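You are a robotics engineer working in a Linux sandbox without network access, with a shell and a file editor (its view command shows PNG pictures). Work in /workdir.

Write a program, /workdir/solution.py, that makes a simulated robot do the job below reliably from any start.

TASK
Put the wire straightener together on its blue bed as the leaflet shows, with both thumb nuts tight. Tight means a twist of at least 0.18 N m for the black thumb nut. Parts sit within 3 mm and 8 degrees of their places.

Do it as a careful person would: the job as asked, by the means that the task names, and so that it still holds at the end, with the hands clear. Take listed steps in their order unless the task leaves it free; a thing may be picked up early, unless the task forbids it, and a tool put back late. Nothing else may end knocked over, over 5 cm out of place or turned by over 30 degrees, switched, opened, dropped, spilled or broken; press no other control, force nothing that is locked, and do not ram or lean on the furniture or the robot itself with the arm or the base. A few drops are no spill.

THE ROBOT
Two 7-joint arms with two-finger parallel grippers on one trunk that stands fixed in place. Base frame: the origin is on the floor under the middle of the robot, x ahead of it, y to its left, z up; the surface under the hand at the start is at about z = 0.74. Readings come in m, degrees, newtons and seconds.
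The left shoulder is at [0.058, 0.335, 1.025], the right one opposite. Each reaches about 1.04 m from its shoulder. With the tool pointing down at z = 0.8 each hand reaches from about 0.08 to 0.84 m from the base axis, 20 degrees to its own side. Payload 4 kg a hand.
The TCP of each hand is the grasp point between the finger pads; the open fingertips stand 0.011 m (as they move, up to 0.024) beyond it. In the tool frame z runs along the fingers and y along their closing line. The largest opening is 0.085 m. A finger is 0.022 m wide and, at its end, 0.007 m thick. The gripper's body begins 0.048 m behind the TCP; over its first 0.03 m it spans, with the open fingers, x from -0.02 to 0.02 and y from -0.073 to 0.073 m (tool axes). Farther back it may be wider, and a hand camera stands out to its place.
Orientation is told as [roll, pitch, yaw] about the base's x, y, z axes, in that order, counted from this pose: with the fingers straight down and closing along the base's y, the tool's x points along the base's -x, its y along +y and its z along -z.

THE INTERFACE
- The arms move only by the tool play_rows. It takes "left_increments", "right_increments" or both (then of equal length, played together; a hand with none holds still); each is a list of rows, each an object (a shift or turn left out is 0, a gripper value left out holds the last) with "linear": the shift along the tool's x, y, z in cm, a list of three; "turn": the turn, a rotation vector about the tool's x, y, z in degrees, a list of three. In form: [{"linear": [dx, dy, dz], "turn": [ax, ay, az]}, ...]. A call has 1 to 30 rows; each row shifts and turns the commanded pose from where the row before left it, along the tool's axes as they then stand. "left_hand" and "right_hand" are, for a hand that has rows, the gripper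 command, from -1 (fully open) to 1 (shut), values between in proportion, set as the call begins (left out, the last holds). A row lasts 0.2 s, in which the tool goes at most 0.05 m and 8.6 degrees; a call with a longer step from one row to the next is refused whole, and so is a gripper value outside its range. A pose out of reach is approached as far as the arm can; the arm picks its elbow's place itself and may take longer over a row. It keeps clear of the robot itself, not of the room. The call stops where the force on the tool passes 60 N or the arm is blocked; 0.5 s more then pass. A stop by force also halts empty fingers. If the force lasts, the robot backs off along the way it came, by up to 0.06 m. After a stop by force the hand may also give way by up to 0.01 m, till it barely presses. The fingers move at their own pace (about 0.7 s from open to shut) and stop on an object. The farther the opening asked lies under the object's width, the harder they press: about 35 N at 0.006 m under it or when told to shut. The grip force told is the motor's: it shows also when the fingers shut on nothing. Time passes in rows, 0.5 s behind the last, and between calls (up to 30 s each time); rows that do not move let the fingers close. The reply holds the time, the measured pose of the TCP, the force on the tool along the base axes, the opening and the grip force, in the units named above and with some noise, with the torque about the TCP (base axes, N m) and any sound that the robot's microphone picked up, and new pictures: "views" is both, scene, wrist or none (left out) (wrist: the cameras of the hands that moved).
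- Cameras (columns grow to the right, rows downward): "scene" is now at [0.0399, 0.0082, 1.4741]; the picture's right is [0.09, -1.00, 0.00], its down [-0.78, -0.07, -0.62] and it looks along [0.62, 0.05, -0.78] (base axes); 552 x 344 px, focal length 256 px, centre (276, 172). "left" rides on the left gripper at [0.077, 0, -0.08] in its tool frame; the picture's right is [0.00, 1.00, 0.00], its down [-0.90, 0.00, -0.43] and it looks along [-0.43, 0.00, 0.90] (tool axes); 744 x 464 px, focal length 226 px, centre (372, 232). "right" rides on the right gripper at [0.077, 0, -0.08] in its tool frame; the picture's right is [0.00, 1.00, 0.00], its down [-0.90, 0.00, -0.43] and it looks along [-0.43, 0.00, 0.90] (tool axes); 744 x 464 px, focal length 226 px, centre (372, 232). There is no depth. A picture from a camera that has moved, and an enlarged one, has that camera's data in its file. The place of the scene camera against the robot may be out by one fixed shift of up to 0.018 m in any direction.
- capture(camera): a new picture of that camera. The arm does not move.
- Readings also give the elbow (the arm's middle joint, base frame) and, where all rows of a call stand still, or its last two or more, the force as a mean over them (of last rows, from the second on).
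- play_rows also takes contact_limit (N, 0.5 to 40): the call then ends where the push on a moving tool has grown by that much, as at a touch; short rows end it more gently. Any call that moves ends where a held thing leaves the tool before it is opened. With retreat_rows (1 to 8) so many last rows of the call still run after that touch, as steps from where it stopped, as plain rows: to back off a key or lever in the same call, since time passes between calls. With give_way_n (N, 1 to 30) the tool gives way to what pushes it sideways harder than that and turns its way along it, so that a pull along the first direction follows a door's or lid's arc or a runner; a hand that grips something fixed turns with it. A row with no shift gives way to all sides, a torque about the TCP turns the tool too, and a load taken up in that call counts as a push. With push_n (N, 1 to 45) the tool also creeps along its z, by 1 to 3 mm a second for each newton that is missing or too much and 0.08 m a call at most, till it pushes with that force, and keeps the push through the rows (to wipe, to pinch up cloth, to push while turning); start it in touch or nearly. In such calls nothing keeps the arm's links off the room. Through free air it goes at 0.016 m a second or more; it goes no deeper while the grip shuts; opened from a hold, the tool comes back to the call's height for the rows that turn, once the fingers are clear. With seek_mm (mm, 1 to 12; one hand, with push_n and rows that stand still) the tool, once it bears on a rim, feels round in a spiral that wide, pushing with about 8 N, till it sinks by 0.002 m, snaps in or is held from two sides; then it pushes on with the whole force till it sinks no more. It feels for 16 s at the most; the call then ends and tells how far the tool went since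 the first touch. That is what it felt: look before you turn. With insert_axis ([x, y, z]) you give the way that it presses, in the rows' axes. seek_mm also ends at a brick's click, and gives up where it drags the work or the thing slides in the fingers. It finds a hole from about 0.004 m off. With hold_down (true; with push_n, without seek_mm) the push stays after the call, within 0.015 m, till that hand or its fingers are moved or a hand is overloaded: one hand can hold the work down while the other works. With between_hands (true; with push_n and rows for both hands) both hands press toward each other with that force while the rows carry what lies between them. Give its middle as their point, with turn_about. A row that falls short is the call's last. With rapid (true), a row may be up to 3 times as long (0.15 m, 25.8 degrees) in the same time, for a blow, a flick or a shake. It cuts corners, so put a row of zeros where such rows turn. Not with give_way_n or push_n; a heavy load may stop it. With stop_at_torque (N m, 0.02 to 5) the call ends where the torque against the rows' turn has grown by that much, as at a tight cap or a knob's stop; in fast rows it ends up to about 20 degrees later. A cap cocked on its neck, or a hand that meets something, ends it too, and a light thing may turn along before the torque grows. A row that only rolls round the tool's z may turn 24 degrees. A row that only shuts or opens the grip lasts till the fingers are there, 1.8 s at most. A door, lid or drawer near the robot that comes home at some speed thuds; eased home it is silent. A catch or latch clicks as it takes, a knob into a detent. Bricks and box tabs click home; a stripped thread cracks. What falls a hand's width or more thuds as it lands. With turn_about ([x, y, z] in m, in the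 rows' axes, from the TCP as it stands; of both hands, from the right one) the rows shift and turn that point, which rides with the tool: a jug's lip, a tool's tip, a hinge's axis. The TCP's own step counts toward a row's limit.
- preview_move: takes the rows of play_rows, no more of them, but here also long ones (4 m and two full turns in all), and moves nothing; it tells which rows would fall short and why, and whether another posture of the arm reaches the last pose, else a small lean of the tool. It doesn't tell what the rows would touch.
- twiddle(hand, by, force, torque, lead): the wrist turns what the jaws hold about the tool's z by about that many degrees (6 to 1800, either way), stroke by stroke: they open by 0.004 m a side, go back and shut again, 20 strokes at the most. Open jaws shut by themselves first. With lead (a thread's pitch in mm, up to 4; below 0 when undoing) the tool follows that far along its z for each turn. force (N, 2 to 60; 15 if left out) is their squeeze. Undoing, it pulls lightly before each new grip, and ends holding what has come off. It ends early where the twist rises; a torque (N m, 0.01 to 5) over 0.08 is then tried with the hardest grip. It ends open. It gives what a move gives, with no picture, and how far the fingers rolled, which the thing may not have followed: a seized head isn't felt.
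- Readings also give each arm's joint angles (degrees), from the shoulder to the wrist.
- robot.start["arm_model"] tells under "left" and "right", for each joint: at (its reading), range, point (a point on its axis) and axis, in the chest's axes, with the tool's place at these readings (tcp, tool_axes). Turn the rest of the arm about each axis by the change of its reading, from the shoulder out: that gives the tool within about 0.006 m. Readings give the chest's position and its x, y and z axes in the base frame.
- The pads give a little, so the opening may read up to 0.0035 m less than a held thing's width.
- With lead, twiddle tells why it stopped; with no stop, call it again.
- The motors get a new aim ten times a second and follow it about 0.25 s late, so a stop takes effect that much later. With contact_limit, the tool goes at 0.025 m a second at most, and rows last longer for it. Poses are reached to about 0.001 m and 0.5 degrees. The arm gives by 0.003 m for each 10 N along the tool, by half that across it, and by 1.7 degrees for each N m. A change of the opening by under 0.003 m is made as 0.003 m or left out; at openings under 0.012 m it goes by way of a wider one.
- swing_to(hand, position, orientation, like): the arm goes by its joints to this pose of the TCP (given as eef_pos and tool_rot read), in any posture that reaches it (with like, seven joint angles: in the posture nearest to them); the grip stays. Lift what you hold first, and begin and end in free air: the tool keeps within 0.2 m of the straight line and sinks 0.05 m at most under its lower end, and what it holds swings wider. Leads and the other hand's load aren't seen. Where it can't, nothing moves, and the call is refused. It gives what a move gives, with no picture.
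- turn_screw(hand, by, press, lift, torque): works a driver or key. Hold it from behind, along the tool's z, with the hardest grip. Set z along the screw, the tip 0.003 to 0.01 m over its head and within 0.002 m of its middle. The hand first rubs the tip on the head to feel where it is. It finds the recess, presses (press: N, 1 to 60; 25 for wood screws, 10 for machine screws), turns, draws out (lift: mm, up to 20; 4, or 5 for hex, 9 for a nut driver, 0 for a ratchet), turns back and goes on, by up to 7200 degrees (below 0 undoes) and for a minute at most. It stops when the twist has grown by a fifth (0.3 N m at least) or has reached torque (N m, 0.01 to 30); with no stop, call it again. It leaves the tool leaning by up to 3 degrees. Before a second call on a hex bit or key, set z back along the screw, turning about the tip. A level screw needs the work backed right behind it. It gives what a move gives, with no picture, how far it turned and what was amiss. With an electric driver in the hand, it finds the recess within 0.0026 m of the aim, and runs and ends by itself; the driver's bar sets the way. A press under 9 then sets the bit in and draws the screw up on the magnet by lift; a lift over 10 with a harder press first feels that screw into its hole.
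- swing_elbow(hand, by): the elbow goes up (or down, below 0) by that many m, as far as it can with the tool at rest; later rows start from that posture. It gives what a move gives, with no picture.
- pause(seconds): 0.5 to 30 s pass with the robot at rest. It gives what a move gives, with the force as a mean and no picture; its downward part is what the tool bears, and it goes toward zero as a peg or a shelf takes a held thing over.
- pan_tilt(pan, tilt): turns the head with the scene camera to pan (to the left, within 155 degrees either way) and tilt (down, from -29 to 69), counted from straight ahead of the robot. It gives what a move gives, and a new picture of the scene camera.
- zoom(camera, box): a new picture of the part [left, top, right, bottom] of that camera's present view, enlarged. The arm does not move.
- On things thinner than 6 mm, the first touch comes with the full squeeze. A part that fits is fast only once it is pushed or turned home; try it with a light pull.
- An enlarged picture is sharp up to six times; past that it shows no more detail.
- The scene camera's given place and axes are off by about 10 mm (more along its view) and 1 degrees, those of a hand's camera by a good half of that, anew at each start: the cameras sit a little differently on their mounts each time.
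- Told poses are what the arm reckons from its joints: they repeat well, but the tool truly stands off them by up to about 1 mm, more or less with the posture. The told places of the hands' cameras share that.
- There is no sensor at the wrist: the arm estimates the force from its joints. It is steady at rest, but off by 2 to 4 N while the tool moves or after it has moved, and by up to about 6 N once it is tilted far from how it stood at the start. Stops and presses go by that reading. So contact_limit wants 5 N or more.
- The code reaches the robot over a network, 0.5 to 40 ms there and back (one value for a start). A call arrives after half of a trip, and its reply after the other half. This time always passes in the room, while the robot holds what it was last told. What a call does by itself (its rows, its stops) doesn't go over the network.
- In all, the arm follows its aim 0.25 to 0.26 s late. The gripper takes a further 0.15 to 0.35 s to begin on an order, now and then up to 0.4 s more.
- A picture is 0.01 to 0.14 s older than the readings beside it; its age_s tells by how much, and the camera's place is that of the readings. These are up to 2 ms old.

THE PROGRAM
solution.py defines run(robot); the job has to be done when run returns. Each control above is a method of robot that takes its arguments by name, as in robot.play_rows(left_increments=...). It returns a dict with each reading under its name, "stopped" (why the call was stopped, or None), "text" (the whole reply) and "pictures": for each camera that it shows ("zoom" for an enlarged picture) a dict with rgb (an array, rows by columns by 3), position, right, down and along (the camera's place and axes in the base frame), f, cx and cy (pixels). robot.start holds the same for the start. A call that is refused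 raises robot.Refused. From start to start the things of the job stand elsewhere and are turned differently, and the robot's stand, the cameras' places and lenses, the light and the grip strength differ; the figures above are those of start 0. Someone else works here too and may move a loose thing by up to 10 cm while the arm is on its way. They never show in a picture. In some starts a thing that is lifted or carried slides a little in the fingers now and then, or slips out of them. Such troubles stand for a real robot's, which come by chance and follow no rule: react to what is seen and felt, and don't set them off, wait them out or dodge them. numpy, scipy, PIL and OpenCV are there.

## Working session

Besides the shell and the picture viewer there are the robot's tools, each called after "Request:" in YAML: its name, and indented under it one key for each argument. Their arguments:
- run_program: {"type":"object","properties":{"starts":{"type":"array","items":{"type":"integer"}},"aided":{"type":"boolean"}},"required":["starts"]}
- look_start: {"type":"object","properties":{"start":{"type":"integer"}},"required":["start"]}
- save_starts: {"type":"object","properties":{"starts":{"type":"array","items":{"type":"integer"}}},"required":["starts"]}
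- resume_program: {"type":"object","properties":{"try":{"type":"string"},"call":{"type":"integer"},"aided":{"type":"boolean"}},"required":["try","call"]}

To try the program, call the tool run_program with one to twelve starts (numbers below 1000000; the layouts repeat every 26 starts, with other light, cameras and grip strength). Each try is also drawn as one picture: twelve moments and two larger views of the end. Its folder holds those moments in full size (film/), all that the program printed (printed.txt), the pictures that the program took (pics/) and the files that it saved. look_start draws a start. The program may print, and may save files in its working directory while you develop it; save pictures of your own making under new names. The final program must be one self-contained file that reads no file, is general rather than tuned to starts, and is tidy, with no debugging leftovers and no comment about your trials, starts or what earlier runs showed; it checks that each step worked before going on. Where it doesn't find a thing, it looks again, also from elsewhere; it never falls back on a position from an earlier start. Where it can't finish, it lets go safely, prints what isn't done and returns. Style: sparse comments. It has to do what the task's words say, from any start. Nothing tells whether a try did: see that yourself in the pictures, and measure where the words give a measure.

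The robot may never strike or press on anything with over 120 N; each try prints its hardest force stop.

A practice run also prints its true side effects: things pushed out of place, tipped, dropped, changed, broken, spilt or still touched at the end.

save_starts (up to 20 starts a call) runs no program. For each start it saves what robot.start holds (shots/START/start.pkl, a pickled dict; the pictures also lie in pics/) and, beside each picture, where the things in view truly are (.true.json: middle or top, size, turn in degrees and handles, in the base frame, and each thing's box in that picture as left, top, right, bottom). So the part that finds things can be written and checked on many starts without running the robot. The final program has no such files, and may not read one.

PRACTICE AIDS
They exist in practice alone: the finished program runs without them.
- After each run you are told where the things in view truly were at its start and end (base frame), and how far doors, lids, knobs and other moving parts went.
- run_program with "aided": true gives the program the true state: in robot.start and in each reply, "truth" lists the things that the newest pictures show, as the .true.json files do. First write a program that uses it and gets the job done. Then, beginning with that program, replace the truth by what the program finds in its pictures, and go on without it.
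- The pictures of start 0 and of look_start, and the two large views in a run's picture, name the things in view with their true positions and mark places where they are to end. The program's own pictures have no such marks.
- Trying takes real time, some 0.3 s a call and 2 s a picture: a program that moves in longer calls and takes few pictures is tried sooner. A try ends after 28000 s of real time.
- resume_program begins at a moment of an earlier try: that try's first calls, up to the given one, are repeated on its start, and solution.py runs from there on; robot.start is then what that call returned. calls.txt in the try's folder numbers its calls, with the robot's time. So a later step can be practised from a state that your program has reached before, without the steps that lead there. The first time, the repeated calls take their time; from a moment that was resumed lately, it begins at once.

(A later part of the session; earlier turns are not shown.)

```bash
cd /workdir && cat src/c_vision.py src/d_terrain.py
```

```text
# ---------------------------------------------------------------- pictures

def leading(scored, count):
    return sorted(scored, key=lambda entry: -entry[0])[:count]


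def best_of(scored):
    return max(scored, key=lambda entry: entry[0], default=(0.0, None))


def disc(radius):
    radius = max(int(round(radius)), 1)
    return cv2.getStructuringElement(cv2.MORPH_ELLIPSE if radius < 16 else cv2.MORPH_RECT, (2 * radius + 1,) * 2)


def widened(mask, radius):
    return cv2.dilate(mask.astype(np.uint8), disc(radius)) > 0


def opened(mask, radius):
    return cv2.morphologyEx(mask.astype(np.uint8), cv2.MORPH_OPEN, disc(radius)) > 0


def filled(mask):
    """A mask without its holes, but for those that make up a good part of the picture."""
    _, labels, stats, _ = cv2.connectedComponentsWithStats((~mask).astype(np.uint8), connectivity=4)
    return mask | (stats[:, cv2.CC_STAT_AREA] < 0.01 * mask.size)[labels]


class Shot:
    """A picture of a hand camera, with the place that it was taken from."""

    def __init__(self, picture, arm):
        u, _, v = np.linalg.svd(np.stack([picture[k] for k in ("right", "down", "along")], 1))
        self.arm, self.told = arm, pose(picture["position"], u @ v)
        self.f, self.principal = picture["f"], np.array([picture["cx"], picture["cy"]]) - 0.5
        self.rgb = np.asarray(picture["rgb"])
        self.size = np.array(self.rgb.shape[1::-1])
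        self.tone = cv2.GaussianBlur(np.log(self.rgb.astype(np.float32) + 16), (0, 0), 0.8)
        self.tool = self.told @ inv(arm.bracket)
        self.gripper = Thing("gripper", self.tool, gripper_shape(arm.opening))
        self.gripper.shape.boxes = self.gripper.shape.boxes[:-4]
        self.gripper.shape.pieces = self.gripper.shape.pieces[:-4]

    @property
    def camera(self):
        return self.told @ self.arm.mount

    @property
    def tint(self):
        """Warmth (red over blue), greenness and brightness; the first two hardly change in shadow."""
        red, green, blue = np.moveaxis(cv2.GaussianBlur(self.tone, (0, 0), 0.7), 2, 0)
        return np.dstack([red - blue, green - (red + blue) / 2, (red + green + blue) / 3])

    @property
    def eye(self):
        return self.camera[:3, 3]

    def project(self, points, camera=None):
        q = apply(inv(self.camera if camera is None else camera), points)
        return q[..., :2] / np.maximum(q[..., 2:], 1e-3) * self.f + self.principal

    def on_level(self, pixels, z):
        flat = (np.asarray(pixels, float) - self.principal) / self.f
        rays = np.concatenate([flat, np.ones_like(flat[..., :1])], -1) @ self.camera[:3, :3].T
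        return self.eye + rays * (z - self.eye[2]) / np.minimum(rays[..., 2:], -1e-3)

    def pixel_size(self, point):
        return max(apply(inv(self.camera), point)[2], 0.01) / self.f

    def ground_pixel(self, level):
        return self.pixel_size(self.on_level(self.size / 2, level))

    def frames(self, points, border=4):
        uv = self.project(points)
        return ((uv > border) & (uv < self.size - 1 - border)).all(-1)

    def silhouette(self, things):
        mask = np.zeros(self.size[::-1], np.uint8)
        for thing in things:
            for piece in thing.shape.pieces:
                uv = np.clip(self.project(apply(thing.at, piece)), -2e4, 2e4)
                cv2.fillConvexPoly(mask, cv2.convexHull(np.round(uv).astype(np.int32)), 1)
        return mask

    def outline(self, thing, others=()):
        """The thing's edge points (in its own frame) that are in sight, with their pixels and normals."""
        eye = apply(inv(thing.at), self.eye)
        local, tangents = thing.shape.edges(eye)
        points = apply(thing.at, local)
        seen = self.frames(points)
        seen[seen] = thing.shape.shows(local[seen], tangents[seen], eye)
        for other in (self.gripper, *others):
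            if other is not thing:
                seen[seen] = ~other.hides(points[seen], self.eye)
        uv = self.project(points[seen])
        along = unit(self.project(apply(thing.at, local[seen] + 1e-4 * tangents[seen])) - uv)
        return local[seen], uv, along[:, ::-1] * (1, -1)

    def edges_near(self, uv, normals, reach):
        """For each pixel the offset along its normal to the likeliest edge, and how distinct that is (0 to 1)."""
        steps = np.arange(-int(reach) - 3, int(reach) + 4)
        profile = 0
        for aside in range(-2, 3):
            grid = (uv + aside * normals[:, ::-1] * (1, -1))[:, None] + steps[:, None] * normals[:, None]
            profile = profile + cv2.remap(self.tone, grid.astype(np.float32), None, cv2.INTER_LINEAR,
                                          borderMode=cv2.BORDER_REPLICATE) / 5
        slope = np.linalg.norm(profile[:, 2:] - profile[:, :-2], axis=2) / 2
        before, here, after = slope[:, :-2], slope[:, 1:-1], slope[:, 2:]
        peak = (here >= before) & (here > after)
        merit = peak * here / (here + 0.04) * np.exp(-(steps[2:-2] / reach) ** 2)
        best = np.arange(len(uv)), merit.argmax(1)
        fine = 0.5 * (before - after)[best] / np.minimum((before - 2 * here + after)[best], -1e-6)
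        strength = (here * peak)[best] ** 2
        return steps[2:-2][best[1]] + fine * peak[best], strength / (strength + 0.025 ** 2)


def matches(thing, shot, others, reach):
    local, uv, normals = shot.outline(thing, others)
    if not len(local):
        return local, uv, normals, np.zeros(0), 1.0
    pixels = np.clip(reach / shot.pixel_size(thing.centre), 2, 30)
    offsets, weights = shot.edges_near(uv, normals, pixels)
    return local, uv + offsets[:, None] * normals, normals, weights, 0.3 * pixels


def edge_scores(thing, shot, others):
    local, targets, normals, weights, _ = matches(thing, shot, others, 0.5 * MM)
    miss = ((shot.project(apply(thing.at, local)) - targets) * normals).sum(1)
    return local, weights * np.exp(-(miss / max(0.45 * MM / shot.pixel_size(thing.centre), 1.3)) ** 2)


def agreement(thing, shots, others=()):
    """The share of the thing's edges in sight that the pictures show where they should be."""
    scores = np.concatenate([edge_scores(thing, shot, others)[1] for shot in shots])
    return scores.sum() / (len(scores) + 3)


def refine(thing, shots, slack, others=(), reaches=(2, 1.2, 0.7, 0.4), axes=np.eye(3)):
    """Pulls a thing's pose onto the edges in the pictures.

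    slack holds how far it may be from its present pose: three shifts (mm) and three turns (degrees) on the axes.
    """
    start, first = thing.centre, thing.at[:3, :3]
    frame = np.kron(np.eye(2), axes)
    stiffness = frame @ np.diag((np.array(slack) * np.repeat([MM, DEG], 3)) ** -2.0) @ frame.T
    for reach in reaches:
        found = [matches(thing, shot, others, reach * MM) for shot in shots]
        for _ in range(3):
            normal = stiffness.copy()
            gradient = stiffness @ np.r_[thing.centre - start, rotvec(thing.at[:3, :3] @ first.T)]
            for shot, (local, targets, normals, weights, spread) in zip(shots, found):
                points, camera = apply(thing.at, local), shot.camera
                q = apply(inv(camera), points)
                miss = ((shot.project(points) - targets) * normals).sum(1)
                pull = np.c_[normals, -(normals * q[:, :2]).sum(1) / q[:, 2]] * shot.f / q[:, 2:] @ camera[:3, :3].T
                rows = np.c_[pull, np.cross(points - thing.centre, pull)]
                trust = 0.25 * weights / (spread ** 2 + miss ** 2)
                normal += rows.T @ (trust[:, None] * rows)
                gradient += rows.T @ (trust * miss)
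            step = -np.linalg.solve(normal, gradient)
            thing.at = shifted(about(thing.at, thing.centre, rot(step[3:])), step[:3])
    return agreement(thing, shots, others)


class EdgeMap:
    """A coarse map of a picture's edges by direction, to try many poses of a thing quickly."""

    def __init__(self, shot, near, grain, search):
        self.shot = shot
        self.scale = min(1.0, shot.pixel_size(near) / grain)
        self.search = int(np.ceil(search / shot.pixel_size(near) * self.scale))
        small = cv2.resize(shot.tone, None, fx=self.scale, fy=self.scale, interpolation=cv2.INTER_AREA)
        gx, gy = cv2.Sobel(small, -1, 1, 0) / 8, cv2.Sobel(small, -1, 0, 1) / 8
        whole = (gx ** 2 + gy ** 2).sum(2) + 1e-9
        maps = []
        for a in np.arange(8) * np.pi / 8:
            power = ((gx * np.cos(a) + gy * np.sin(a)) ** 2).sum(2)
            maps.append(cv2.GaussianBlur((power / whole) ** 3 * power / (power + 0.05 ** 2), (0, 0), 0.7))
        self.maps = np.pad(np.array(maps, np.float32), ((0, 0), *[(self.search + 1,) * 2] * 2))

    def slide(self, thing, others=()):
        """Shifts a thing on its level to where its edges fit best, and tells how well."""
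        _, uv, normals = self.shot.outline(thing, others)
        bins = np.round(np.arctan2(normals[:, 1], normals[:, 0]) * 8 / np.pi).astype(int) % 8
        corner = np.round((uv + 0.5) * self.scale + 0.5).astype(int)
        side = 2 * self.search + 1
        windows = np.lib.stride_tricks.sliding_window_view(self.maps, (side, side), (1, 2))
        total = windows[bins, corner[:, 1], corner[:, 0]].sum(0) / (len(uv) + 3)
        row, column = np.unravel_index(total.argmax(), total.shape)
        centre = thing.centre
        pixel = self.shot.project(centre) + (np.array([column, row]) - self.search) / self.scale
        thing.at = shifted(thing.at, self.shot.on_level(pixel, centre[2]) - centre)
        return total.max()


def calibrate(arm, sightings, bed):
    """Finds how the camera sits on the hand, and where the bed is, from shots with their matches on the bed."""
    slack = np.r_[[8 * MM] * 3, [0.8 * DEG] * 3, [20 * MM] * 3, [5 * DEG] * 3,
                  ([0.25 * MM] * 3 + [0.04 * DEG] * 3) * len(sightings)]

    def unpack(x):
        v = (x * slack).reshape(-1, 6)
        return pose(v[0, :3], rot(v[0, 3:])), nudged(bed, v[1]), v[2:]

    def misses(x, robust):
        mount, at, errors = unpack(x)
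        out = [x, at[:2, 2] / (0.15 * DEG)]
        for error, (shot, (local, targets, normals, weights, spread)) in zip(errors, sightings):
            seen = shot.project(apply(at, local), nudged(shot.told @ mount, error))
            miss = ((seen - targets) * normals).sum(1) / spread
            out.append(0.5 * weights * (np.sign(miss) * np.sqrt(np.log1p(miss ** 2)) if robust else miss))
        return np.concatenate(out)

    x = np.zeros(len(slack))
    for robust in (False, True):
        x = least_squares(misses, x, args=(robust,), max_nfev=15).x
    arm.mount, bed, _ = unpack(x)
    return bed


def lock_bed(shot, guess):
    """Fits the bed to one picture from a rough pose; gives how well it agrees, and the bed."""
    centre = guess[:3, 3]
    edges, tries = EdgeMap(shot, centre, 1.6 * MM, 30 * MM), []
    for turn, closer in itertools.product((-2, 0, 2), np.linspace(-0.09, 0.09, 9)):
        bed = Thing("bed", shifted(about(guess, centre, rot(EZ * turn * DEG)), (shot.eye - centre) * closer))
        edges.slide(bed)
        tries.append((edges.slide(bed), bed))
    reaches = (4, 3, 2, 1.5, 1, 0.7, 0.4)
    return best_of((refine(bed, [shot], (9, 9, 9, 2, 2, 2), (), reaches), bed) for _, bed in leading(tries, 3))


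def sight_bed(shot, level):
    """Looks for the bed in the largest blue patch."""
    blue = opened(shot.tint[..., 0] < -0.15, 1).astype(np.uint8)
    contour = max(cv2.findContours(blue, cv2.RETR_EXTERNAL, cv2.CHAIN_APPROX_NONE)[0], key=cv2.contourArea, default=None)
    if contour is None or cv2.contourArea(contour) < 3000:
        return 0.0, None
    centre, size, turn = cv2.minAreaRect(shot.on_level(contour[:, 0], level)[:, :2].astype(np.float32))
    yaws = (turn + 90 * (size[0] > size[1]) + np.array([0, 180])) * DEG
    return best_of(lock_bed(shot, pose((*centre, level), rot(EZ * yaw))) for yaw in yaws)


# ---------------------------------------------------------------- terrain

MAP_CORNER, MAP_SIZE = np.array([0.0, -0.9]), np.array([1250, 1800])


def cells(points):
    return np.clip((points[..., :2] - MAP_CORNER) / MM + 0.5, 0, MAP_SIZE - 1).astype(np.int32)


class Terrain:
    """How high everything stands, in cells of a millimetre."""

    def __init__(self, ground, things=()):
        layer = np.zeros_like(ground)
        pieces = [apply(thing.at, piece) for thing in things for piece in thing.shape.pieces]
        for corners in sorted(pieces, key=lambda c: c[:, 2].max()):
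            cv2.fillConvexPoly(layer, cv2.convexHull(cells(corners)[:, ::-1].copy()), corners[:, 2].max())
        self.layers = {0: np.maximum(layer, ground)}

    def height(self, points, margin=0):
        if margin not in self.layers:
            self.layers[margin] = (cv2.dilate if margin > 0 else cv2.erode)(self.layers[0], disc(abs(margin)))
        index = cells(points)
        return self.layers[margin][index[..., 0], index[..., 1]]

    def sunk(self, poses, points, margin=0):
        """For each pose, how far the points that it carries lie under the terrain, widened by a margin (mm)."""
        depths = [np.zeros(0)]
        for first in range(0, len(poses), 500):
            some = poses[first:first + 500]
            world = points @ some[:, :3, :3].transpose(0, 2, 1) + some[:, None, :3, 3]
            depths.append((self.height(world, margin) - world[..., 2]).max(1))
        return np.concatenate(depths)


def map_ground(shots, board):
    """The table's heights. Large patches that aren't wood, such as the leaflet or a cloth, rise as steep mounds."""
    table = board.hull[:, 2].min()
    x, y = np.meshgrid(*(MAP_CORNER[k] + np.arange(0, MAP_SIZE[k], 2) * MM for k in (0, 1)), indexing="ij")
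    grid = np.dstack([x, y, np.full_like(x, table)])
    beside = (np.abs(apply(inv(board.at), grid)[..., :2]) - BOARD_SIZE[:2] * MM / 2).max(2)
    views, odd, pale = np.zeros((3, *x.shape))
    for shot in shots:
        uv = shot.project(grid).astype(np.float32)
        clear = ~widened(shot.silhouette([shot.gripper]), 8) & ~widened(shot.silhouette([board]), 1)
        seen = (cv2.remap(clear.astype(np.uint8), uv, None, cv2.INTER_NEAREST) > 0) & (beside < 0.3)
        tint = cv2.remap(shot.tint, uv, None, cv2.INTER_LINEAR)
        if (seen & (beside < 0.05)).sum() > 300:
            tint -= np.median(tint[seen & (beside < 0.05)], 0)
            weight = seen / ((grid - shot.eye) ** 2).sum(2) ** 2
            views += weight
            odd += weight * (((tint[..., :2] / (0.13, 0.09)) ** 2).sum(2) > 1)
            pale += weight * ((tint[..., 0] < -0.13) & (tint[..., 2] > -0.3))
    patches = opened(filled(~opened(odd <= 0.5 * views, 1)), 9)
    heights = np.minimum(cv2.distanceTransform(patches.astype(np.uint8), cv2.DIST_L2, 5) * 4 * MM, 0.05)
    card = np.zeros(x.shape, np.uint8)
    _, labels = cv2.connectedComponents(opened(patches, 20).astype(np.uint8))
    for label in range(1, labels.max() + 1):
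        if (pale > 0.5 * views)[labels == label].mean() > 0.3:
            cv2.fillConvexPoly(card, cv2.convexHull(cv2.findNonZero((labels == label).astype(np.uint8))), 1)
    heights = np.maximum(heights, np.minimum(cv2.distanceTransform(card, cv2.DIST_L2, 5) * 5 * MM, 0.3))
    return cv2.resize(heights, tuple(MAP_SIZE[::-1])) + np.float32(table)
```

```bash
cd /workdir && cat src/e_arm.py src/f_find.py
```

```text
# ---------------------------------------------------------------- arms

DOWN = np.diag([-1.0, 1.0, -1.0])
UPPER_ARM, FOREARM, HAND = 0.4208, 0.3143, 0.3094
FULL_OPENING = 85.2


def aimed(direction, spin):
    """The tool's axes when it points in a direction, spun about the vertical before it leans."""
    return align(-EZ, direction) @ rot(EZ * spin) @ DOWN


def spin_of(tool):
    flat = align(-EZ, tool[:3, 2]).T @ tool[:3, :3] @ DOWN
    return np.arctan2(flat[1, 0], flat[0, 0])


def glide(start, goal, step, laps=0):
    """Poses, one for each row, from start to goal; laps adds whole turns to the spin."""
    spin = wrap(spin_of(goal) - spin_of(start)) + 2 * np.pi * laps
    lean = rotvec(align(start[:3, 2], goal[:3, 2]))
    way = goal[:3, 3] - start[:3, 3]
    count = int(max(np.linalg.norm(way) / step, (abs(spin) + 1.1 * np.linalg.norm(lean)) / (8.2 * DEG))) + 1
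    return [pose(start[:3, 3] + t * way, aimed(rot(lean * t) @ start[:3, 2], spin_of(start) + t * spin))
            for t in np.arange(1, count + 1) / count]


@functools.cache
def attitudes():
    """A spread of tool poses that point more or less down."""
    directions = [-EZ] + [rot(EZ * heading * DEG) @ rot(EY * lean * DEG) @ -EZ
                          for lean in (12, 24, 36) for heading in range(0, 360, 30)]
    return np.array([pose(rotation=aimed(d, spin * DEG)) for d in directions for spin in range(0, 360, 20)])


def as_rows(start, poses):
    steps = [inv(a) @ b for a, b in zip([start] + poses, poses)]
    return [{"linear": (s[:3, 3] * 100).tolist(), "turn": (rotvec(s) / DEG).tolist()} for s in steps]


class Arm:
    def __init__(self, robot, name, readings):
        self.robot, self.name, self.readings = robot, name, readings
        self.side = 1 if name == "left" else -1
        model, picture = robot.start["arm_model"][name], robot.start["pictures"][name]
        self.shoulder = np.array(readings["chest position"]) + np.r_[model["point"][0][:2], model["point"][1][2]]
        tool_axes, points, axes = (np.array(model[k]) for k in ("tool_axes", "point", "axis"))
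        self.roll_sense = np.sign(axes[6] @ tool_axes[2])
        hinge = tool_axes @ np.cross(points[5] - points[3], tool_axes[2])
        self.roll_zero = model["at"][6] * DEG + self.roll_sense * np.arctan2(hinge[1], hinge[0])
        self.mount, self.bracket = np.eye(4), np.eye(4)
        self.bracket = inv(self.tool) @ Shot(picture, self).told
        self.native = picture["f"], np.array([picture["cx"], picture["cy"]]), np.array(picture["rgb"].shape[1::-1])
        self.aim = self.tool  # the commanded pose, from which rows count

    def read(self, what):
        return self.readings[f"{self.name}_{what}"]

    @property
    def tool(self):
        return pose(self.read("eef_pos"), Rotation.from_euler("xyz", self.read("tool_rot"), True).as_matrix() @ DOWN)

    @property
    def opening(self):
        return self.read("gripper_width") / MM

    @property
    def roll(self):
        return self.read("joint angles")[6] * DEG

    @property
    def camera(self):
        """The camera's pose in the tool frame."""
        return self.bracket @ self.mount

    def posture(self, tools):
        """For tool poses: the reach to spare, the bend of the wrist and the angle of the last joint."""
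        z = tools[:, :3, 2]
        span = tools[:, :3, 3] - HAND * z - self.shoulder
        length, line = np.linalg.norm(span, axis=1, keepdims=True), unit(span)
        out = unit(np.cross(EZ, line))
        bulge = np.cos(35 * DEG) * np.cross(line, out) + np.sin(35 * DEG) * self.side * out
        along = (length ** 2 + UPPER_ARM ** 2 - FOREARM ** 2) / (2 * length)
        forearm = unit(span - along * line - np.sqrt(np.maximum(UPPER_ARM ** 2 - along ** 2, 0)) * bulge)
        hinge = np.einsum("nij,ni->nj", tools[:, :3, :3], np.cross(forearm, z))
        roll = wrap(self.roll_zero - self.roll_sense * np.arctan2(hinge[:, 1], hinge[:, 0]))
        return UPPER_ARM + FOREARM - length[:, 0], np.arccos(np.clip((forearm * z).sum(1), -1, 1)), roll

    def strain(self, tools):
        """A cost for each tool pose that grows toward the arm's limits and is infinite past them."""
        spare, bend, roll = self.posture(tools)
        cost = (np.maximum(0.035 - spare, 0) / 0.02) ** 2 + (np.maximum(np.abs(roll) / DEG - 115, 0) / 30) ** 2
        cost += (np.maximum(35 - bend / DEG, 0) / 15) ** 2 + (np.maximum(bend / DEG - 95, 0) / 12) ** 2
        across = -self.side * (tools[:, 1, 3] - HAND * tools[:, 1, 2])
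        cost += (np.maximum(across - 0.1, 0) / 0.1) ** 2
        beyond = (spare < 0.006) | (spare > 0.36) | (bend > 112 * DEG) | (np.abs(roll) > 152 * DEG) | (across > 0.25)
        return np.where(beyond, np.inf, cost)

    def is_at(self, goal, tolerance=2 * MM):
        return np.linalg.norm((self.tool - goal)[:3, 3]) < tolerance and turn_between(self.tool, goal) < 10 * tolerance

    def call(self, control, **arguments):
        reply = getattr(self.robot, control)(**arguments)
        self.readings.update(reply)
        if reply["stopped"] or control != "play_rows" or "push_n" in arguments:
            self.aim = self.tool
        return reply

    def play(self, rows, **options):
        return self.call("play_rows", **{f"{self.name}_increments": rows}, **options)["stopped"]

    def follow(self, poses, **options):
        """Plays the poses as rows; tells whether the tool got to the last."""
        for first in range(0, len(poses), 30):
            some = poses[first:first + 30]
            if self.play(as_rows(self.aim, some), **options):
                return False
            if not self.is_at(some[-1]):
                self.aim = some[-1] if "contact_limit" in options else self.tool
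                return False
            self.aim = nudged(some[-1], 0.25 * np.r_[(self.tool - some[-1])[:3, 3], rotvec(self.tool @ inv(some[-1]))])
        return True

    def move(self, goal, step=0.02, **options):
        return self.follow(glide(self.aim, goal, step), **options)

    def route(self, goal, terrain, load=None):
        """Poses that take the hand, and the points of its load, to the goal just clear of the terrain."""
        def widest_roll(poses):
            roll = np.unwrap(self.posture(np.array(poses))[2])
            return np.abs(roll - roll[0] + self.roll).max()

        start, step = self.aim, 0.04 if load is None else 0.02
        poses = np.array(min(([start] + glide(start, goal, step, laps) for laps in (-1, 0, 1)), key=widest_roll))
        points = np.vstack(gripper_skin(round(self.opening)) + (() if load is None else (load,)))
        for _ in range(3):
            short = np.maximum(0.012 - self.posture(poses)[0], 0)[:, None]
            poses[:, :3, 3] -= 1.1 * short * unit((poses[:, :3, 3] - self.shoulder) * (1, 1, 0))
            lowest = poses[:, 2, 3] + terrain.sunk(poses, points, 12) + (0.015 if load is None else 0.006)
            lowest = np.max([np.pad(lowest, 1, "edge")[k:k + len(poses)] for k in range(3)], 0)
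            apart = np.abs(np.subtract.outer(*[np.arange(len(poses))] * 2))
            poses[:, 2, 3] = np.maximum(poses[:, 2, 3], (lowest - 0.5 * step * apart).max(1))
        poses = [start, *poses, goal]
        return [p for a, b in zip(poses, poses[1:]) if np.abs(a - b).max() > 1e-6 for p in glide(a, b, 1.15 * step)]

    def vantage(self, target, distance, terrain, wish):
        """The best tool pose from which the camera sees the target, with its cost; wish rates poses and sight lines."""
        tools = attitudes().copy()
        rays = tools[:, :3, :3] @ self.camera[:3, :3] @ unit(np.array([0, -0.1, 1]))
        tools[:, :3, 3] = target - distance * rays - tools[:, :3, :3] @ self.camera[:3, 3]
        line = target - rays[:, None] * np.linspace(0.012, distance, 60)[:, None]
        cost = self.strain(tools) + wish(tools, rays) + 0.3 * turn_between(tools, self.tool)
        cost += 3 * (terrain.height(line, 3) > line[..., 2]).any(1)
        cost[terrain.sunk(tools, np.vstack(gripper_skin(round(self.opening)))[::3], 12) > -0.025] = np.inf
        return cost.min(), tools[cost.argmin()]

    def grip(self, opening):
        self.play([{}], **{f"{self.name}_hand": float(np.clip(1 - 2 * opening / FULL_OPENING, -1, 1))})

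    def holds(self, width):
        return max(width - 3.8, 3) < self.opening < width + 3

    def snap(self, points=None):
        """A picture of the hand's camera, enlarged to show the points."""
        if points is None:
            return Shot(self.robot.capture(camera=self.name)["pictures"][self.name], self)
        f, principal, size = self.native
        q = apply(inv(self.tool @ self.camera), points)
        uv = np.clip(q[:, :2] / np.maximum(q[:, 2:], 0.01) * f + principal, 0, size)
        half = size / 2 * np.clip(((uv.max(0) - uv.min(0)) / size).max(), 1 / 6, 1)
        middle = np.clip((uv.max(0) + uv.min(0)) / 2, half, size - half)
        box = [int(round(v)) for v in (*(middle - half), *(middle + half))]
        return Shot(self.robot.zoom(camera=self.name, box=box)["pictures"]["zoom"], self)


# ---------------------------------------------------------------- finding the parts

TABLE = 0.74
TALLEST_PART = 0.03
COUNTS = {"block": 2, "bar": 1, "spacer": 3, "roller": 5, "guide": 2, "plate": 1, "nut": 2}
TWINS = {"block": (EZ, 5), "guide": (EY, 15), "nut": (EY, 9.8)}


@functools.lru_cache(6)
def colours(shot, board, bed):
    """Which pixels differ from the table, board or bed behind them, and each pixel's tint against the board's."""
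    free, on_board, on_bed = (shot.silhouette([thing]) > 0 for thing in (shot.gripper, board, bed))
    free, pixel, tint = ~free, shot.ground_pixel(board.at[2, 3]), shot.tint
    foreign, wood = free & ~(widened(on_bed, 2) & widened(~on_bed, 2)), np.array([0.45, 0, 4.7])
    for region, tolerance, usual in ((on_bed, (0.33, 0.12), (-0.85, 0, 0)),
                                     (~on_board, (0.09, 0.06), (-0.14, 0.05, 0.42)),
                                     (on_board & ~on_bed, (0.13, 0.07), (0, 0, 0))):
        if (region & free).sum() < 50:
            continue
        middle = np.median(tint[region & free][::5], 0)
        if (region & free).mean() > 0.15 or region is on_bed:
            wood = middle - usual
        small = cv2.resize((tint - middle) * (region & free)[..., None], tuple(shot.size // 6), interpolation=cv2.INTER_AREA)
        drift = cv2.medianBlur(np.clip(small * 100 + 128, 0, 255).astype(np.uint8), min(int(0.01 / pixel), 60) * 2 + 1)
        off = tint - middle - (cv2.resize(drift, tuple(shot.size)) - np.float32(128)) / 100
        odd = ((off[..., :2] / tolerance) ** 2).sum(2) + (off[..., 2] / np.where(off[..., 2] > 0, 0.45, 0.9)) ** 2 > 1
        foreign &= odd | ~widened(region, 2 * MM / pixel)
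    return foreign, tint - np.float32(wood)


def looks_like(kind, tint):
    warm, green, bright = np.moveaxis(tint, -1, 0)
    brass = (warm > 0.15) & (green > 0.08)
    grey = (warm < -0.08) & (np.abs(green) < 0.2)
    return {"bar": green < -0.2, "spacer": brass, "plate": brass, "guide": grey & (bright > 0.1),
            "nut": grey & (bright < 0.25) | brass}.get(kind, grey)


@functools.cache
def orientations(kind, tumbled):
    """Distinct rotations of a part: flat on any of its faces, or else at any slant."""
    gap = 3 * MM / SHAPES[kind].radius
    if tumbled and kind != "plate":
        pool, gap = Rotation.random(9000, random_state=1).as_matrix(), max(1.3 * gap, 14 * DEG)
    else:
        ups = [EZ] if kind == "plate" else [EZ, -EZ, EX, -EX, EY, -EY]
        pool = np.array([rot(EZ * yaw * DEG) @ align(up, EZ) for up in ups for yaw in range(360)])
    return distinct(kind, pool, gap)


def distinct(kind, pool, gap):
    kept = []
    while len(pool):
        kept.append(pool[0])
        same = (pool[0] @ symmetries(kind)[:, :3, :3]).reshape(-1, 9)
        pool = pool[(pool.reshape(-1, 9) @ same.T).max(1) < 1 + 2 * np.cos(gap)]
    return kept


def twin(thing):
    """The part the other way round, where little but its pin, hole or boss tells the two apart."""
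    axis, pivot = TWINS[thing.kind]
    other = copy.copy(thing)
    other.at = thing.at @ about(pose(), EZ * pivot * MM, rot(axis * np.pi))
    return other


def telling_score(thing, rival, shots, others):
    """How well the pictures show those edges of a thing that its rival lacks."""
    scores = [np.zeros(0)]
    for shot in shots:
        local, score = edge_scores(thing, shot, others)
        theirs = apply(rival.at, rival.shape.edges(apply(inv(rival.at), shot.eye))[0])
        scores.append(score[np.linalg.norm(apply(thing.at, local)[:, None] - theirs, axis=2).min(1) > 1.2 * MM])
    scores = np.concatenate(scores)
    return scores.sum() / (len(scores) + 4)


def evidence(thing, shots, others):
    """How much the pictures speak for a part being this way round (-1 to 1)."""
    if thing.kind not in TWINS:
        return 1.0
    return telling_score(thing, twin(thing), shots, others) - telling_score(twin(thing), thing, shots, others)


def weigh_twin(thing, shots, others):
    """Adds to the evidence for which way round a part is, and turns it round if that says so."""
    thing.certainty += evidence(thing, shots, others)
    if thing.certainty + 0.05 * thing.at[2, 2] < 0:
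        thing.at, thing.certainty = twin(thing).at, -thing.certainty


def levelled(thing):
    """Spins a round part's frame so that its y axis is level."""
    if thing.kind in ROUND and abs(thing.at[2, 2]) < 0.999:
        thing.at = thing.at @ pose(rotation=rot(EZ * np.arctan2(thing.at[2, 1], thing.at[2, 0])))
    return thing


def rests_along(thing, shot, footing):
    """The places on the line of sight where a thing would rest on something."""
    shifts = np.arange(-30, 30, 0.25) * MM
    poses = np.array([shifted(thing.at, shift * unit(thing.centre - shot.eye)) for shift in shifts])
    depths = footing.sunk(poses, thing.shape.points, -2)
    level = np.flatnonzero((depths[:-1] <= 0) & (depths[1:] > 0) & (np.diff(depths) < MM))
    return poses[level if len(level) else [np.abs(depths).argmin()]]


class Bench:
    """All that is known of the table and the things on it."""

    def __init__(self):
        self.ground = np.full(MAP_SIZE, TABLE + 0.09, np.float32)
        self.bed = self.board = None
        self.loose, self.seats = [], {}

    @property
    def fitted(self):
        return list(self.seats.values())

    @property
    def things(self):
        return [thing for thing in (self.board, self.bed, *self.loose, *self.fitted) if thing]

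    def missing(self, kind):
        return COUNTS[kind] - sum(thing.kind == kind for thing in self.things)

    def terrain(self, without=None):
        return Terrain(self.ground, [thing for thing in self.things if thing is not without])

    def skyline(self):
        """The terrain to travel over, which allows for a part standing anywhere."""
        floor = self.board.at[2, 3] + TALLEST_PART if self.board else 0
        return Terrain(np.maximum(self.ground, np.float32(floor)), self.things)

    def footing(self):
        """What a loose part can lie on."""
        return Terrain(np.full_like(self.ground, self.board.hull[:, 2].min()), [self.board, self.bed, *self.fitted])

    def on_bed(self, thing):
        return self.bed.shape.distance(apply(inv(self.bed.at), thing.hull)).min() < MM

    def astray(self, spot):
        return self.board.shape.distance(apply(inv(self.board.at), [spot]))[0]

    def colours(self, shot):
        return colours(shot, self.board, self.bed)

    def unexplained(self, shot):
        foreign, _ = self.colours(shot)
        known = shot.silhouette([Thing("pins", self.bed.at), *self.loose, *self.fitted])
        return foreign & ~widened(known, 2.5 * MM / shot.ground_pixel(self.board.at[2, 3]))

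    def spots(self, shot):
        """The middles and radii of the patches that nothing accounts for, the likeliest parts first."""
        level, table = self.board.at[2, 3], self.ground.min()
        pixel, footing = shot.ground_pixel(level), self.footing()
        behind = shot.on_level(np.dstack(np.indices(shot.size[::-1])[::-1]), table)
        mound = (Terrain(self.ground).height(behind) > table + MM) & (shot.silhouette([self.board]) == 0)
        mask = opened(self.unexplained(shot) & ~mound, 3 * MM / pixel)
        _, _, stats, middles = cv2.connectedComponentsWithStats(mask.astype(np.uint8))
        found = []
        for (_, _, width, height, area), middle in zip(stats[1:], middles[1:]):
            spot = shot.on_level(middle, footing.height(shot.on_level(middle, level)) + 8 * MM)
            astray = self.astray(spot)
            area, radius = area * (pixel / MM) ** 2, max(width, height) * pixel / 2
            if area > 60 and radius < 0.13 and astray < 0.25:
                found.append((min(area / 250, 1) - max(astray, 0.03) / 0.1, spot, radius))
        return [entry[1:] for entry in leading(found, 20)]

    def merit(self, thing, shots):
        """How well a pose explains the pictures: edges in place, the right colour within, and none of it around."""
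        shares = []
        for shot in shots:
            pixel = shot.pixel_size(thing.centre)
            right = looks_like(thing.kind, self.colours(shot)[1]) & self.unexplained(shot)
            body, hidden = shot.silhouette([thing]) > 0, shot.silhouette([shot.gripper]) > 0
            rim = widened(body, 5 * MM / pixel) & ~widened(body, 1.5 * MM / pixel) & ~hidden
            inside = right[body & ~hidden].sum() / ((body & ~hidden).sum() + 1)
            framed = np.clip(2 * shot.frames(apply(thing.at, thing.shape.points)).mean() - 0.5, 0, 1)
            shares.append(framed * np.sqrt(inside) * (1 - right[rim].sum() / (rim.sum() + 1)))
        return agreement(thing, shots, self.things) * np.mean(shares)

    def fits(self, kind, shots, spot, tumbled):
        """The best poses of a kind of part near a spot in the first picture."""
        long = kind == "plate"
        edges, tries = EdgeMap(shots[0], spot, 0.9 * MM, (30 if long else 12) * MM), []
        for rotation in orientations(kind, tumbled):
            thing = Thing(kind, pose(spot - rotation @ SHAPES[kind].middle, rotation))
            tries.append((edges.slide(thing), thing))
        footing, others, tilt = self.footing(), self.things, 12 if tumbled else 0.1
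        for _, rough in leading(tries, 24 if tumbled and not long else 6):
            refine(rough, shots[:1], (8, 8, 12, tilt, tilt, 12), others, (5, 4, 3, 2) if long else (2, 1.5, 1))
            for at in [rough.at] if long else rests_along(rough, shots[0], footing):
                thing = Thing(kind, at, tumbled=tumbled)
                slack = (4, 4, 4 if tumbled or long else 0.1, tilt, tilt, 8)
                yield refine(thing, shots, slack, others, (2.5, 1.5, 1, 0.7, 0.4)), thing

    def recognise(self, shots, spot, tumbled=False):
        """The part that best explains a spot in the pictures, with its merit."""
        first = shots[0]
        close = first.silhouette([Thing("roller", pose(spot - SHAPES["roller"].middle))]) > 0
        tints = self.colours(first)[1][close & self.unexplained(first)]
        kinds = [kind for kind in COUNTS if looks_like(kind, tints).sum() > 0.25 * len(tints) + 20]
        found = [fit for kind in kinds for fit in self.fits(kind, shots, spot, tumbled)]
        merit, thing = best_of((self.merit(thing, shots), thing) for _, thing in leading(found, 10))
        if thing:
            weigh_twin(thing, shots, self.things)
        return merit, thing and levelled(thing)

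    def refit(self, thing, shot):
        """Corrects a loose part's pose from a close picture; tells whether the part is there."""
        self.loose.remove(thing)
        EdgeMap(shot, thing.centre, 0.7 * MM, 6 * MM).slide(thing, self.things)
        slack = (2, 2, 1.5, 4, 4, 4) if thing.tumbled else (3, 3, 2 if thing.kind == "plate" else 0.1, 0.1, 0.1, 6)
        refine(thing, [shot], slack, self.things)
        weigh_twin(thing, [shot], self.things)
        merit = self.merit(thing, [shot])
        log("refit", thing.kind, round(merit, 2), round(thing.certainty, 2))
        if merit > 0.3:
            self.loose.append(levelled(thing))
        return merit > 0.3

    def forget_absent(self, shot):
        foreign, hidden = self.colours(shot)[0], widened(shot.silhouette([shot.gripper]), 5)
        for thing in list(self.loose):
            body = shot.silhouette([thing]) > 0
            in_view = shot.frames(thing.hull).all() and angle(thing.centre - shot.eye, -EZ) < 45 * DEG
            if in_view and not hidden[body].any() and foreign[body].mean() < 0.2:
                self.loose.remove(thing)

    def accounts_for(self, spot):
        return any(thing.shape.distance(apply(inv(thing.at), [spot]))[0] < 5 * MM for thing in self.loose + self.fitted)

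    def free_spots(self, kind):
        """Level places with room round them, in front of the bed where both hands reach."""
        heights, spots = self.terrain().layers[0][::4, ::4], []
        step = cv2.morphologyEx(heights, cv2.MORPH_GRADIENT, disc(1)) > MM
        space = cv2.distanceTransform((~step).astype(np.uint8), cv2.DIST_L2, 5) * 4 * MM - SHAPES[kind].radius
        grid = np.dstack([*(MAP_CORNER[:, None, None] + np.indices(heights.shape) * 4 * MM), heights])
        score = np.minimum(space, 0.05) / 0.02 - (np.linalg.norm(grid[..., :2] - (0.46, 0), axis=2) / 0.12) ** 2
        score[(space < 0.015) | (heights > self.board.at[2, 3] + MM) | (grid[..., 0] < 0.34)] = -np.inf
        for _ in range(3):
            spots.append(grid.reshape(-1, 3)[score.argmax()])
            score[np.linalg.norm(grid - spots[-1], axis=2) < 0.12] = -np.inf
        return spots
```

```bash
cd /workdir && cat src/g_plan.py src/h_scout.py
```

```text
# ---------------------------------------------------------------- grips

# The ways to grip each part: the axis that the fingers close along, the width, and the box that their pads touch.
FACES = {
    "block": [(1, 20, (-18, 0, 0), (18, 0, 10)), (0, 36, (0, -10, 0), (0, 10, 10))],
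    "bar": [(0, 7, (0, -40, 0), (0, 40, 26)), (1, 80, (-3.5, 0, 0), (3.5, 0, 26)), (2, 26, (-3.5, -40, 13), (3.5, 40, 13))],
    "spacer": [(1, 16, (0, 0, 0.6), (0, 0, 9.4)), (2, 10, (-6, -6, 5), (6, 6, 5))],
    "roller": [(1, 32, (0, 0, 0.6), (0, 0, 13.4)), (2, 14, (-12, -12, 7), (12, 12, 7))],
    "guide": [(0, 20, (0, -6, 0), (0, 6, 30)), (1, 12, (-10, 0, 0), (10, 0, 30)), (2, 30, (-10, -6, 15), (10, 6, 15))],
    "plate": [(0, 56, (0, -94, 0), (0, 94, 6))],
    "nut": [(1, 26, (0, 0, 4.2), (0, 0, 15.4)), (2, 16, (-6, -6, 8), (6, 6, 8))],
}
# The directions that may point up when a part is set down to be taken anew.
RESTS = {"block": (EZ, EX, -EX, EY, -EY), "bar": (EZ, EX), "guide": (EZ, -EZ, EX, EY), "plate": (EZ,),
         "spacer": (EZ, EX), "roller": (EZ, EX), "nut": (EZ, EX)}
# From ample to tight: the gap at each open finger and the room beside it (mm), and the cost.
ROOMS = [(6, 3, 0), (3.5, 2, 0.8), (2.3, 1, 2.5)]
# How far above its seat a part may be let go, to slide down its pin (mm).
RELEASES = {"spacer": (0, 10), "roller": (0, 5)}
REGRIP_COST = 6

Hold = collections.namedtuple("Hold", "arm tool width gap")
Move = collections.namedtuple("Move", "cost pick put at final")


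def grips_on(kind, axis, width, low, high):
    low, high, closing = np.array(low, float), np.array(high, float), np.eye(3)[axis]
    middle, ahead = (low + high) / 2, EX if axis == 2 else -EZ
    patch = np.array(list(itertools.product(*(np.linspace(a, b, int(min((b - a) / 0.4, 40)) + 1) for a, b in zip(low, high)))))
    pitches = np.add.outer((-90, 0, 90, 180), (0, 10, 20, 30, 39, 51, 60, 70, 80)).ravel()
    pitches = [0] if kind in ROUND and axis == 2 else pitches[pitches < 90] if kind in FLIPPABLE else pitches
    sideways = (0, -18, 18, -34, 34) if kind == "plate" else (0, -3.7, 3.7, -6, 6, -9, 9)
    for sign, pitch, aside, depth in itertools.product((1, -1)[:1 + (kind == "block")], pitches, sideways, range(-4, 12)):
        z = rot(closing * pitch * DEG) @ ahead
        axes = np.c_[np.cross(sign * closing, z), sign * closing, z]
        on_pad = (patch - middle) @ axes - (aside, 0, depth)
        held = on_pad[(np.abs(on_pad[:, 0]) < 10.3) & (on_pad[:, 2] < -0.5)]
        spread = np.ptp(held, axis=0) if len(held) else np.zeros(3)
        if np.linalg.norm(spread) < 4.5 or spread[2] < 2 and axis < 2 and kind not in ROUND or depth > 5 and depth % 2:
            continue
        lever = held[:, 0].mean() + aside
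        cost = (5 / np.linalg.norm(spread)) ** 3 + (2 / (0.5 - held[:, 2].mean())) ** 2 + (lever / 22) ** 2 + 0.2 * (aside != 0)
        tool = pose((middle + axes @ (aside, 0, depth - finger_tip(width))) * MM, axes)
        yield tool, width, cost
        if aside == 0 or kind == "plate":
            for skew in (-7, 7) if kind not in ROUND and abs(pitch) <= 30 else ():
                yield about(tool, middle * MM, rot(np.cross(closing, ahead) * skew * DEG)), width, cost + 2


@functools.cache
def grips(kind):
    """Tool poses in a part's frame, with the widths between the fingers and how poorly they hold."""
    points, found = SHAPES[kind].points[::3], []
    for face in FACES[kind]:
        body = gripper_shape(face[1])
        body.boxes = body.boxes[4:]
        found += [grip for grip in grips_on(kind, *face) if body.distance(apply(inv(grip[0]), points)).min() > 3 * MM]
    return tuple(np.array(column) for column in zip(*found))


def approach(tools):
    """The way in: as near straight down as the pads allow."""
    closing = tools[..., :3, 1]
    return unit(closing * closing[..., 2:] - EZ)


def room_for(tools, width, terrain, under=0.9):
    """For each tool pose the widest gap to which the terrain lets the fingers open (mm), and how cramped they are."""
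    gaps, costs = np.zeros(len(tools)), np.full(len(tools), np.inf)
    backed = tools.copy()
    backed[:, :3, 3] -= 0.012 * approach(tools)
    shut = gripper_skin(width)[0]
    for gap, beside, cost in ROOMS:
        fingers, body = gripper_skin(round(width + 2 * gap))
        left = np.flatnonzero((gaps == 0) & (width + 2 * gap < FULL_OPENING))
        clear = np.full(len(tools), np.inf)
        for poses, points, margin, extra in ((tools, shut[shut[:, 2] == shut[:, 2].max()][::5], beside, 0),
                                             (tools, np.vstack([fingers, shut]), beside, 0),
                                             (backed, fingers, beside, 0), (tools, body, 2 * beside + 3, 4)):
            clear[left] = np.minimum(clear[left], -terrain.sunk(poses[left], points, margin) / MM - extra)
            left = left[clear[left] > under]
        gaps[left], costs[left] = gap, cost + np.maximum(2.2 - clear[left], 0) ** 2
    return gaps, costs


class Holds:
    """What each grip on a part at a pose costs each arm, over all the part's symmetries."""

    def __init__(self, arms, kind, at, terrain, steepest, extra=0):
        table, self.widths, _ = grips(kind)
        self.arms, self.tools = arms, (at @ symmetries(kind))[:, None] @ table
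        lean, slant = angle(self.tools[..., :3, 2], -EZ), np.abs(self.tools[..., 2, 1])
        fair = (lean < steepest * DEG) & (slant < max(slant.min() + 0.14, 0.2)) & (slant < 0.65)
        costs = np.full((len(arms), *fair.shape), np.inf)
        costs[:, fair] = [arm.strain(self.tools[fair]) for arm in arms]
        self.gaps = np.zeros(fair.shape)
        for width in set(self.widths):
            some = np.isfinite(costs).any(0) & (self.widths == width)
            self.gaps[some], cramped = room_for(self.tools[some], width, terrain)
            costs[:, some] += cramped
        costs += extra + 1.5 * (lean / (steepest * DEG)) ** 2 + 0.2 * np.minimum(lean / (10 * DEG), 1)
        self.costs, self.best = costs.min(1), costs.argmin(1)

    def hold(self, arm, grip):
        index = self.best[arm, grip], grip
        return Hold(self.arms[arm], self.tools[index], self.widths[grip], self.gaps[index])


def resting(kind, rotation, spot):
    shape = SHAPES[kind]
    return pose(spot - (rotation @ shape.middle) * (1, 1, 0) - EZ * (shape.hull @ rotation[2]).min(), rotation)


def lying(kind, ups, spot):
    """The poses in which a part can lie at a spot, with one of the directions pointing up."""
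    return [resting(kind, rot(EZ * yaw * DEG) @ align(up, EZ), spot) for up in ups for yaw in range(0, 360, 30)]


def stopovers(arms, kind, spot, terrain):
    rotations = distinct(kind, np.array(lying(kind, RESTS[kind], spot))[:, :3, :3], 10 * DEG)
    return [Holds(arms, kind, resting(kind, rotation, spot), terrain, 62) for rotation in rotations]


def plan(arms, thing, seat, terrain, spots, whim):
    """The first move of the cheapest way to bring a part to its seat, if need be by way of a free spot.

    whim scatters the costs, so that what has failed isn't tried again and again.
    """
    kind, chance = thing.kind, np.random.default_rng(round(100 * whim))
    poor, pick = grips(kind)[2], Holds(arms, kind, thing.at, terrain, 62)
    finals = [Holds(arms, kind, shifted(seat, EZ * height * MM), terrain, 32, 3 * (height > 0))
              for height in RELEASES.get(kind, (0,))]
    targets, onward = finals, np.array([put.costs for put in finals])
    for spot in spots:
        if (pick.costs + poor + onward).min() < REGRIP_COST + 1:
            break
        stops = stopovers(arms, kind, spot, terrain)
        targets, onward = finals + stops, onward[:len(finals)]
        for _ in range(3):
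            rest = [stop.costs + REGRIP_COST + (stop.costs + poor + onward.min(0)).min() for stop in stops]
            onward = np.concatenate([onward[:len(finals)], rest])
        if np.isfinite(pick.costs + onward).any():
            break
    total = pick.costs + poor + onward + whim * (chance.random(len(poor)) + chance.random((len(arms), 1)))
    target, arm, grip = np.unravel_index(total.argmin(), total.shape)
    pick, put = pick.hold(arm, grip), targets[target].hold(arm, grip)
    return Move(total.min(), pick, put, put.tool @ inv(pick.tool) @ thing.at, target < len(finals))


# ---------------------------------------------------------------- looking round

class Trouble(Exception):
    pass


def around(point, radius):
    return point + radius * np.array(list(itertools.product((-1, 1), (-1, 1), (-0.3, 0.3))))


def overhead(tools, rays):
    """Prefers sight lines straight down, with the camera on the robot's side of the hand."""
    return (angle(rays, -EZ) / (15 * DEG)) ** 2 + 5 * tools[:, 0, 0]


def afresh(shots, target):
    """Rates sight lines by how much they add to the pictures at hand."""
    def wish(tools, rays):
        alike = sum(np.exp(-(angle(rays, target - shot.eye) / (35 * DEG)) ** 2) for shot in shots)
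        return 5 * alike + (angle(rays, -EZ) / (50 * DEG)) ** 4
    return wish


def telling(shots, thing):
    """Rates sight lines on a part: fresh ones, and for a guide those that meet its drilled face."""
    def wish(tools, rays):
        return afresh(shots, thing.centre)(tools, rays) - 6 * (thing.kind == "guide") * np.abs(rays @ thing.at[:3, 1])
    return wish


class Scout(Bench):
    """Moves the hand cameras about to learn where things are."""

    def __init__(self, robot):
        super().__init__()
        readings = dict(robot.start)
        self.arms = [Arm(robot, name, readings) for name in HANDS]
        self.parked = set()

    def park(self, arm):
        if arm not in self.parked:
            self.parked.add(arm)
            goal = pose(arm.shoulder + (0.33, 0.17 * arm.side, -0.03), aimed(-EZ, 80 * DEG * arm.side))
            arm.follow(arm.route(goal, self.skyline()))

    def go(self, arm, goal, load=None, tolerance=5 * MM):
        """Takes a hand to a pose, with the other one out of the way; tells whether it arrived."""
        for other in self.arms:
            if other is not arm:
                self.park(other)
        self.parked.discard(arm)
        for _ in range(2):
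            if arm.follow(arm.route(goal, self.skyline(), load)): break
            log("  GO", arm.name, arm.readings["stopped"], (arm.tool - goal)[:3, 3] / MM, turn_between(arm.tool, goal) / DEG, arm.read("joint angles"))
            if arm.readings["stopped"] and load is not None:
                break
        return arm.is_at(goal, tolerance)

    def face(self, target, distance, wish, arms=None):
        """Brings a camera to where it sees the target; gives its arm."""
        terrain = self.skyline()
        options = [(*arm.vantage(target, distance, terrain, wish), arm) for arm in arms or self.arms]
        cost, tool, arm = min(options, key=lambda option: option[0] + 0.5 * (option[2] in self.parked))
        if cost == np.inf:
            return None
        self.go(arm, tool)
        return arm

    def find_bed(self, arm):
        """Finds the bed, and gives the picture that shows it."""
        level = TABLE + (BOARD_SIZE[2] + BED_SIZE[2]) * MM
        for x, y in itertools.product((0.64, 0.52, 0.72), (0, 0.15, -0.15)):
            if self.face(np.array([x, y, level]), 0.35, overhead, [arm]):
                shot = arm.snap()
                score, bed = sight_bed(shot, level)
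                if score > 0.4:
                    self.move_bed(bed.at)
                    return shot
        raise Trouble("the bed is not to be seen")

    def move_bed(self, at):
        self.bed = self.bed or Thing("bed", at)
        for thing in self.fitted:
            thing.at = at @ inv(self.bed.at) @ thing.at
        self.bed.at = at

    def calibrate(self, arm):
        """Looks at the bed from several sides, to learn how the camera sits on the hand."""
        shots, sightings = [], []

        def wish(tools, rays):
            turned = sum(np.exp(-(turn_between(tools, shot.tool) / (60 * DEG)) ** 2) for shot in shots)
            return 3 * turned + 0.5 * afresh(shots, self.bed.centre)(tools, rays)

        while len(sightings) < 6 and len(shots) < 14 and self.face(self.bed.centre, 0.25, wish, [arm]):
            shots.append(arm.snap(apply(self.bed.at, self.bed.shape.hull * (1.3, 1.15, 1))))
            score, bed = lock_bed(shots[-1], self.bed.at)
            if score > 0.45:
                sightings.append((shots[-1], matches(bed, shots[-1], (), 0.4 * MM)))
        if len(sightings) < 4:
            raise Trouble(f"the {arm.name} camera does not show the bed well enough")
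        self.move_bed(calibrate(arm, sightings, self.bed.at))
        log("cal", arm.name, len(shots), self.bed.at[:3, 3] / MM)

    def map_table(self, shots):
        heading = rot(EZ * np.arctan2(self.bed.at[1, 0], self.bed.at[0, 0]))
        self.board = Thing("board", pose(self.bed.at[:3, 3] - EZ * BED_SIZE[2] * MM, heading))
        refine(self.board, shots, (30, 30, 0.01, 0.001, 0.001, 2), reaches=(25, 15, 8, 4, 2, 1))
        self.ground = map_ground(shots, self.board)

    def overlook(self, target):
        arm = self.face(target, 0.38, overhead)
        if arm and arm.opening < 80:
            arm.grip(FULL_OPENING)
        return arm and arm.snap()

    def scan(self, wide):
        """Takes stock of the parts that lie flat in a wide picture; gives the spots that it has looked at."""
        self.forget_absent(wide)
        tried, shots = [], []
        while True:
            fresh = [(spot, radius) for spot, radius in self.spots(wide) if angle(spot - wide.eye, -EZ) < 42 * DEG
                     and all(np.linalg.norm(spot - old) > 8 * MM for old, _ in tried)]
            if not fresh or len(tried) > 24:
                return tried
            spot, radius = fresh[0]
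            tried.append(fresh[0])
            framing = [shot for shot in shots if shot.frames(around(spot, radius + 0.012)).all()]
            shots = framing or [wide.arm.snap(around(spot, radius + 0.025))]
            merit, thing = self.recognise(shots[:1], spot)
            log("  spot", spot / MM // 1, thing and thing.kind, round(merit, 2), thing and round(thing.certainty, 2))
            if merit > 0.45:
                self.loose.append(thing)

    def study(self, spot, radius):
        """Looks at a doubtful spot closely and from several sides, for a part that lies at a slant."""
        shots, arms = [], None
        while len(shots) < 3 and (arm := self.face(spot, 0.2, afresh(shots, spot), arms)):
            arms = [arm]
            shots.append(arm.snap(around(spot, radius + 0.035)))
            if len(shots) == 1:
                near = [other for other, _ in self.spots(shots[0]) if np.linalg.norm(other - spot) < radius + 0.015]
                if not near:
                    return
                spot = min(near, key=lambda other: np.linalg.norm(other - spot))
                continue
            (flat_merit, flat), slanted = (self.recognise(shots, spot, tumbled) for tumbled in (False, True))
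            merit, thing = best_of([(1.1 * flat_merit, flat), slanted])
            log("  study", spot / MM // 1, flat and flat.kind, flat_merit, slanted[1] and slanted[1].kind, slanted[0], thing and angle(thing.at[:3, 2], EZ) / DEG)
            if merit > (0.4 if len(shots) < 3 else 0.28):
                return self.loose.append(thing)
            if merit < 0.15:
                return

    def lacking(self):
        return any(self.missing(kind) > 0 for kind in COUNTS)

    def stations(self, across, along):
        return [apply(self.board.at, (x, y, 0)) for x in across for y in along]

    def search(self, near=None, doubts=()):
        """Looks for missing parts, first near a place, then all over the board, then on the table round it."""
        rounds = [self.stations((0,), (0.3, 0, -0.3)), self.stations((-0.25, 0.1), (-0.5, -0.17, 0.17, 0.5))]
        if near is not None:
            rounds = [[np.r_[near[:2], self.board.at[2, 3]]]] + [sorted(r, key=lambda p: np.linalg.norm(p - near)) for r in rounds]
        studied, doubts = [], list(doubts)
        for stations in rounds if near is not None else [[], rounds[1]]:
            for station in stations:
                wide = self.overlook(station)
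                doubts += self.scan(wide) if wide else []
                if not self.lacking():
                    return
            for spot, radius in sorted(doubts, key=lambda doubt: self.astray(doubt[0]) // 0.05 - min(doubt[1], 0.02)):
                if not self.lacking():
                    return
                if not self.accounts_for(spot) and all(np.linalg.norm(spot - old) > 0.015 for old in studied):
                    studied.append(spot)
                    self.study(spot, radius)
            if not self.lacking():
                return

    def survey(self):
        self.map_table([self.find_bed(self.arms[1])])
        for arm in self.arms[::-1]:
            self.calibrate(arm)
        wides, doubts = [], []
        for station in self.stations((0,), (0, 0.3, -0.3)):
            if wide := self.overlook(station):
                wides.append(wide)
                self.map_table(wides)
                doubts += self.scan(wide)
        self.search(doubts=doubts)
        for plate in (thing for thing in self.loose if thing.kind == "plate"):
            supports = [Thing("support", plate.at @ pose((0, y, 0))) for y in (-0.055, 0.055)]
            self.ground = Terrain(self.ground, supports).layers[0]
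```

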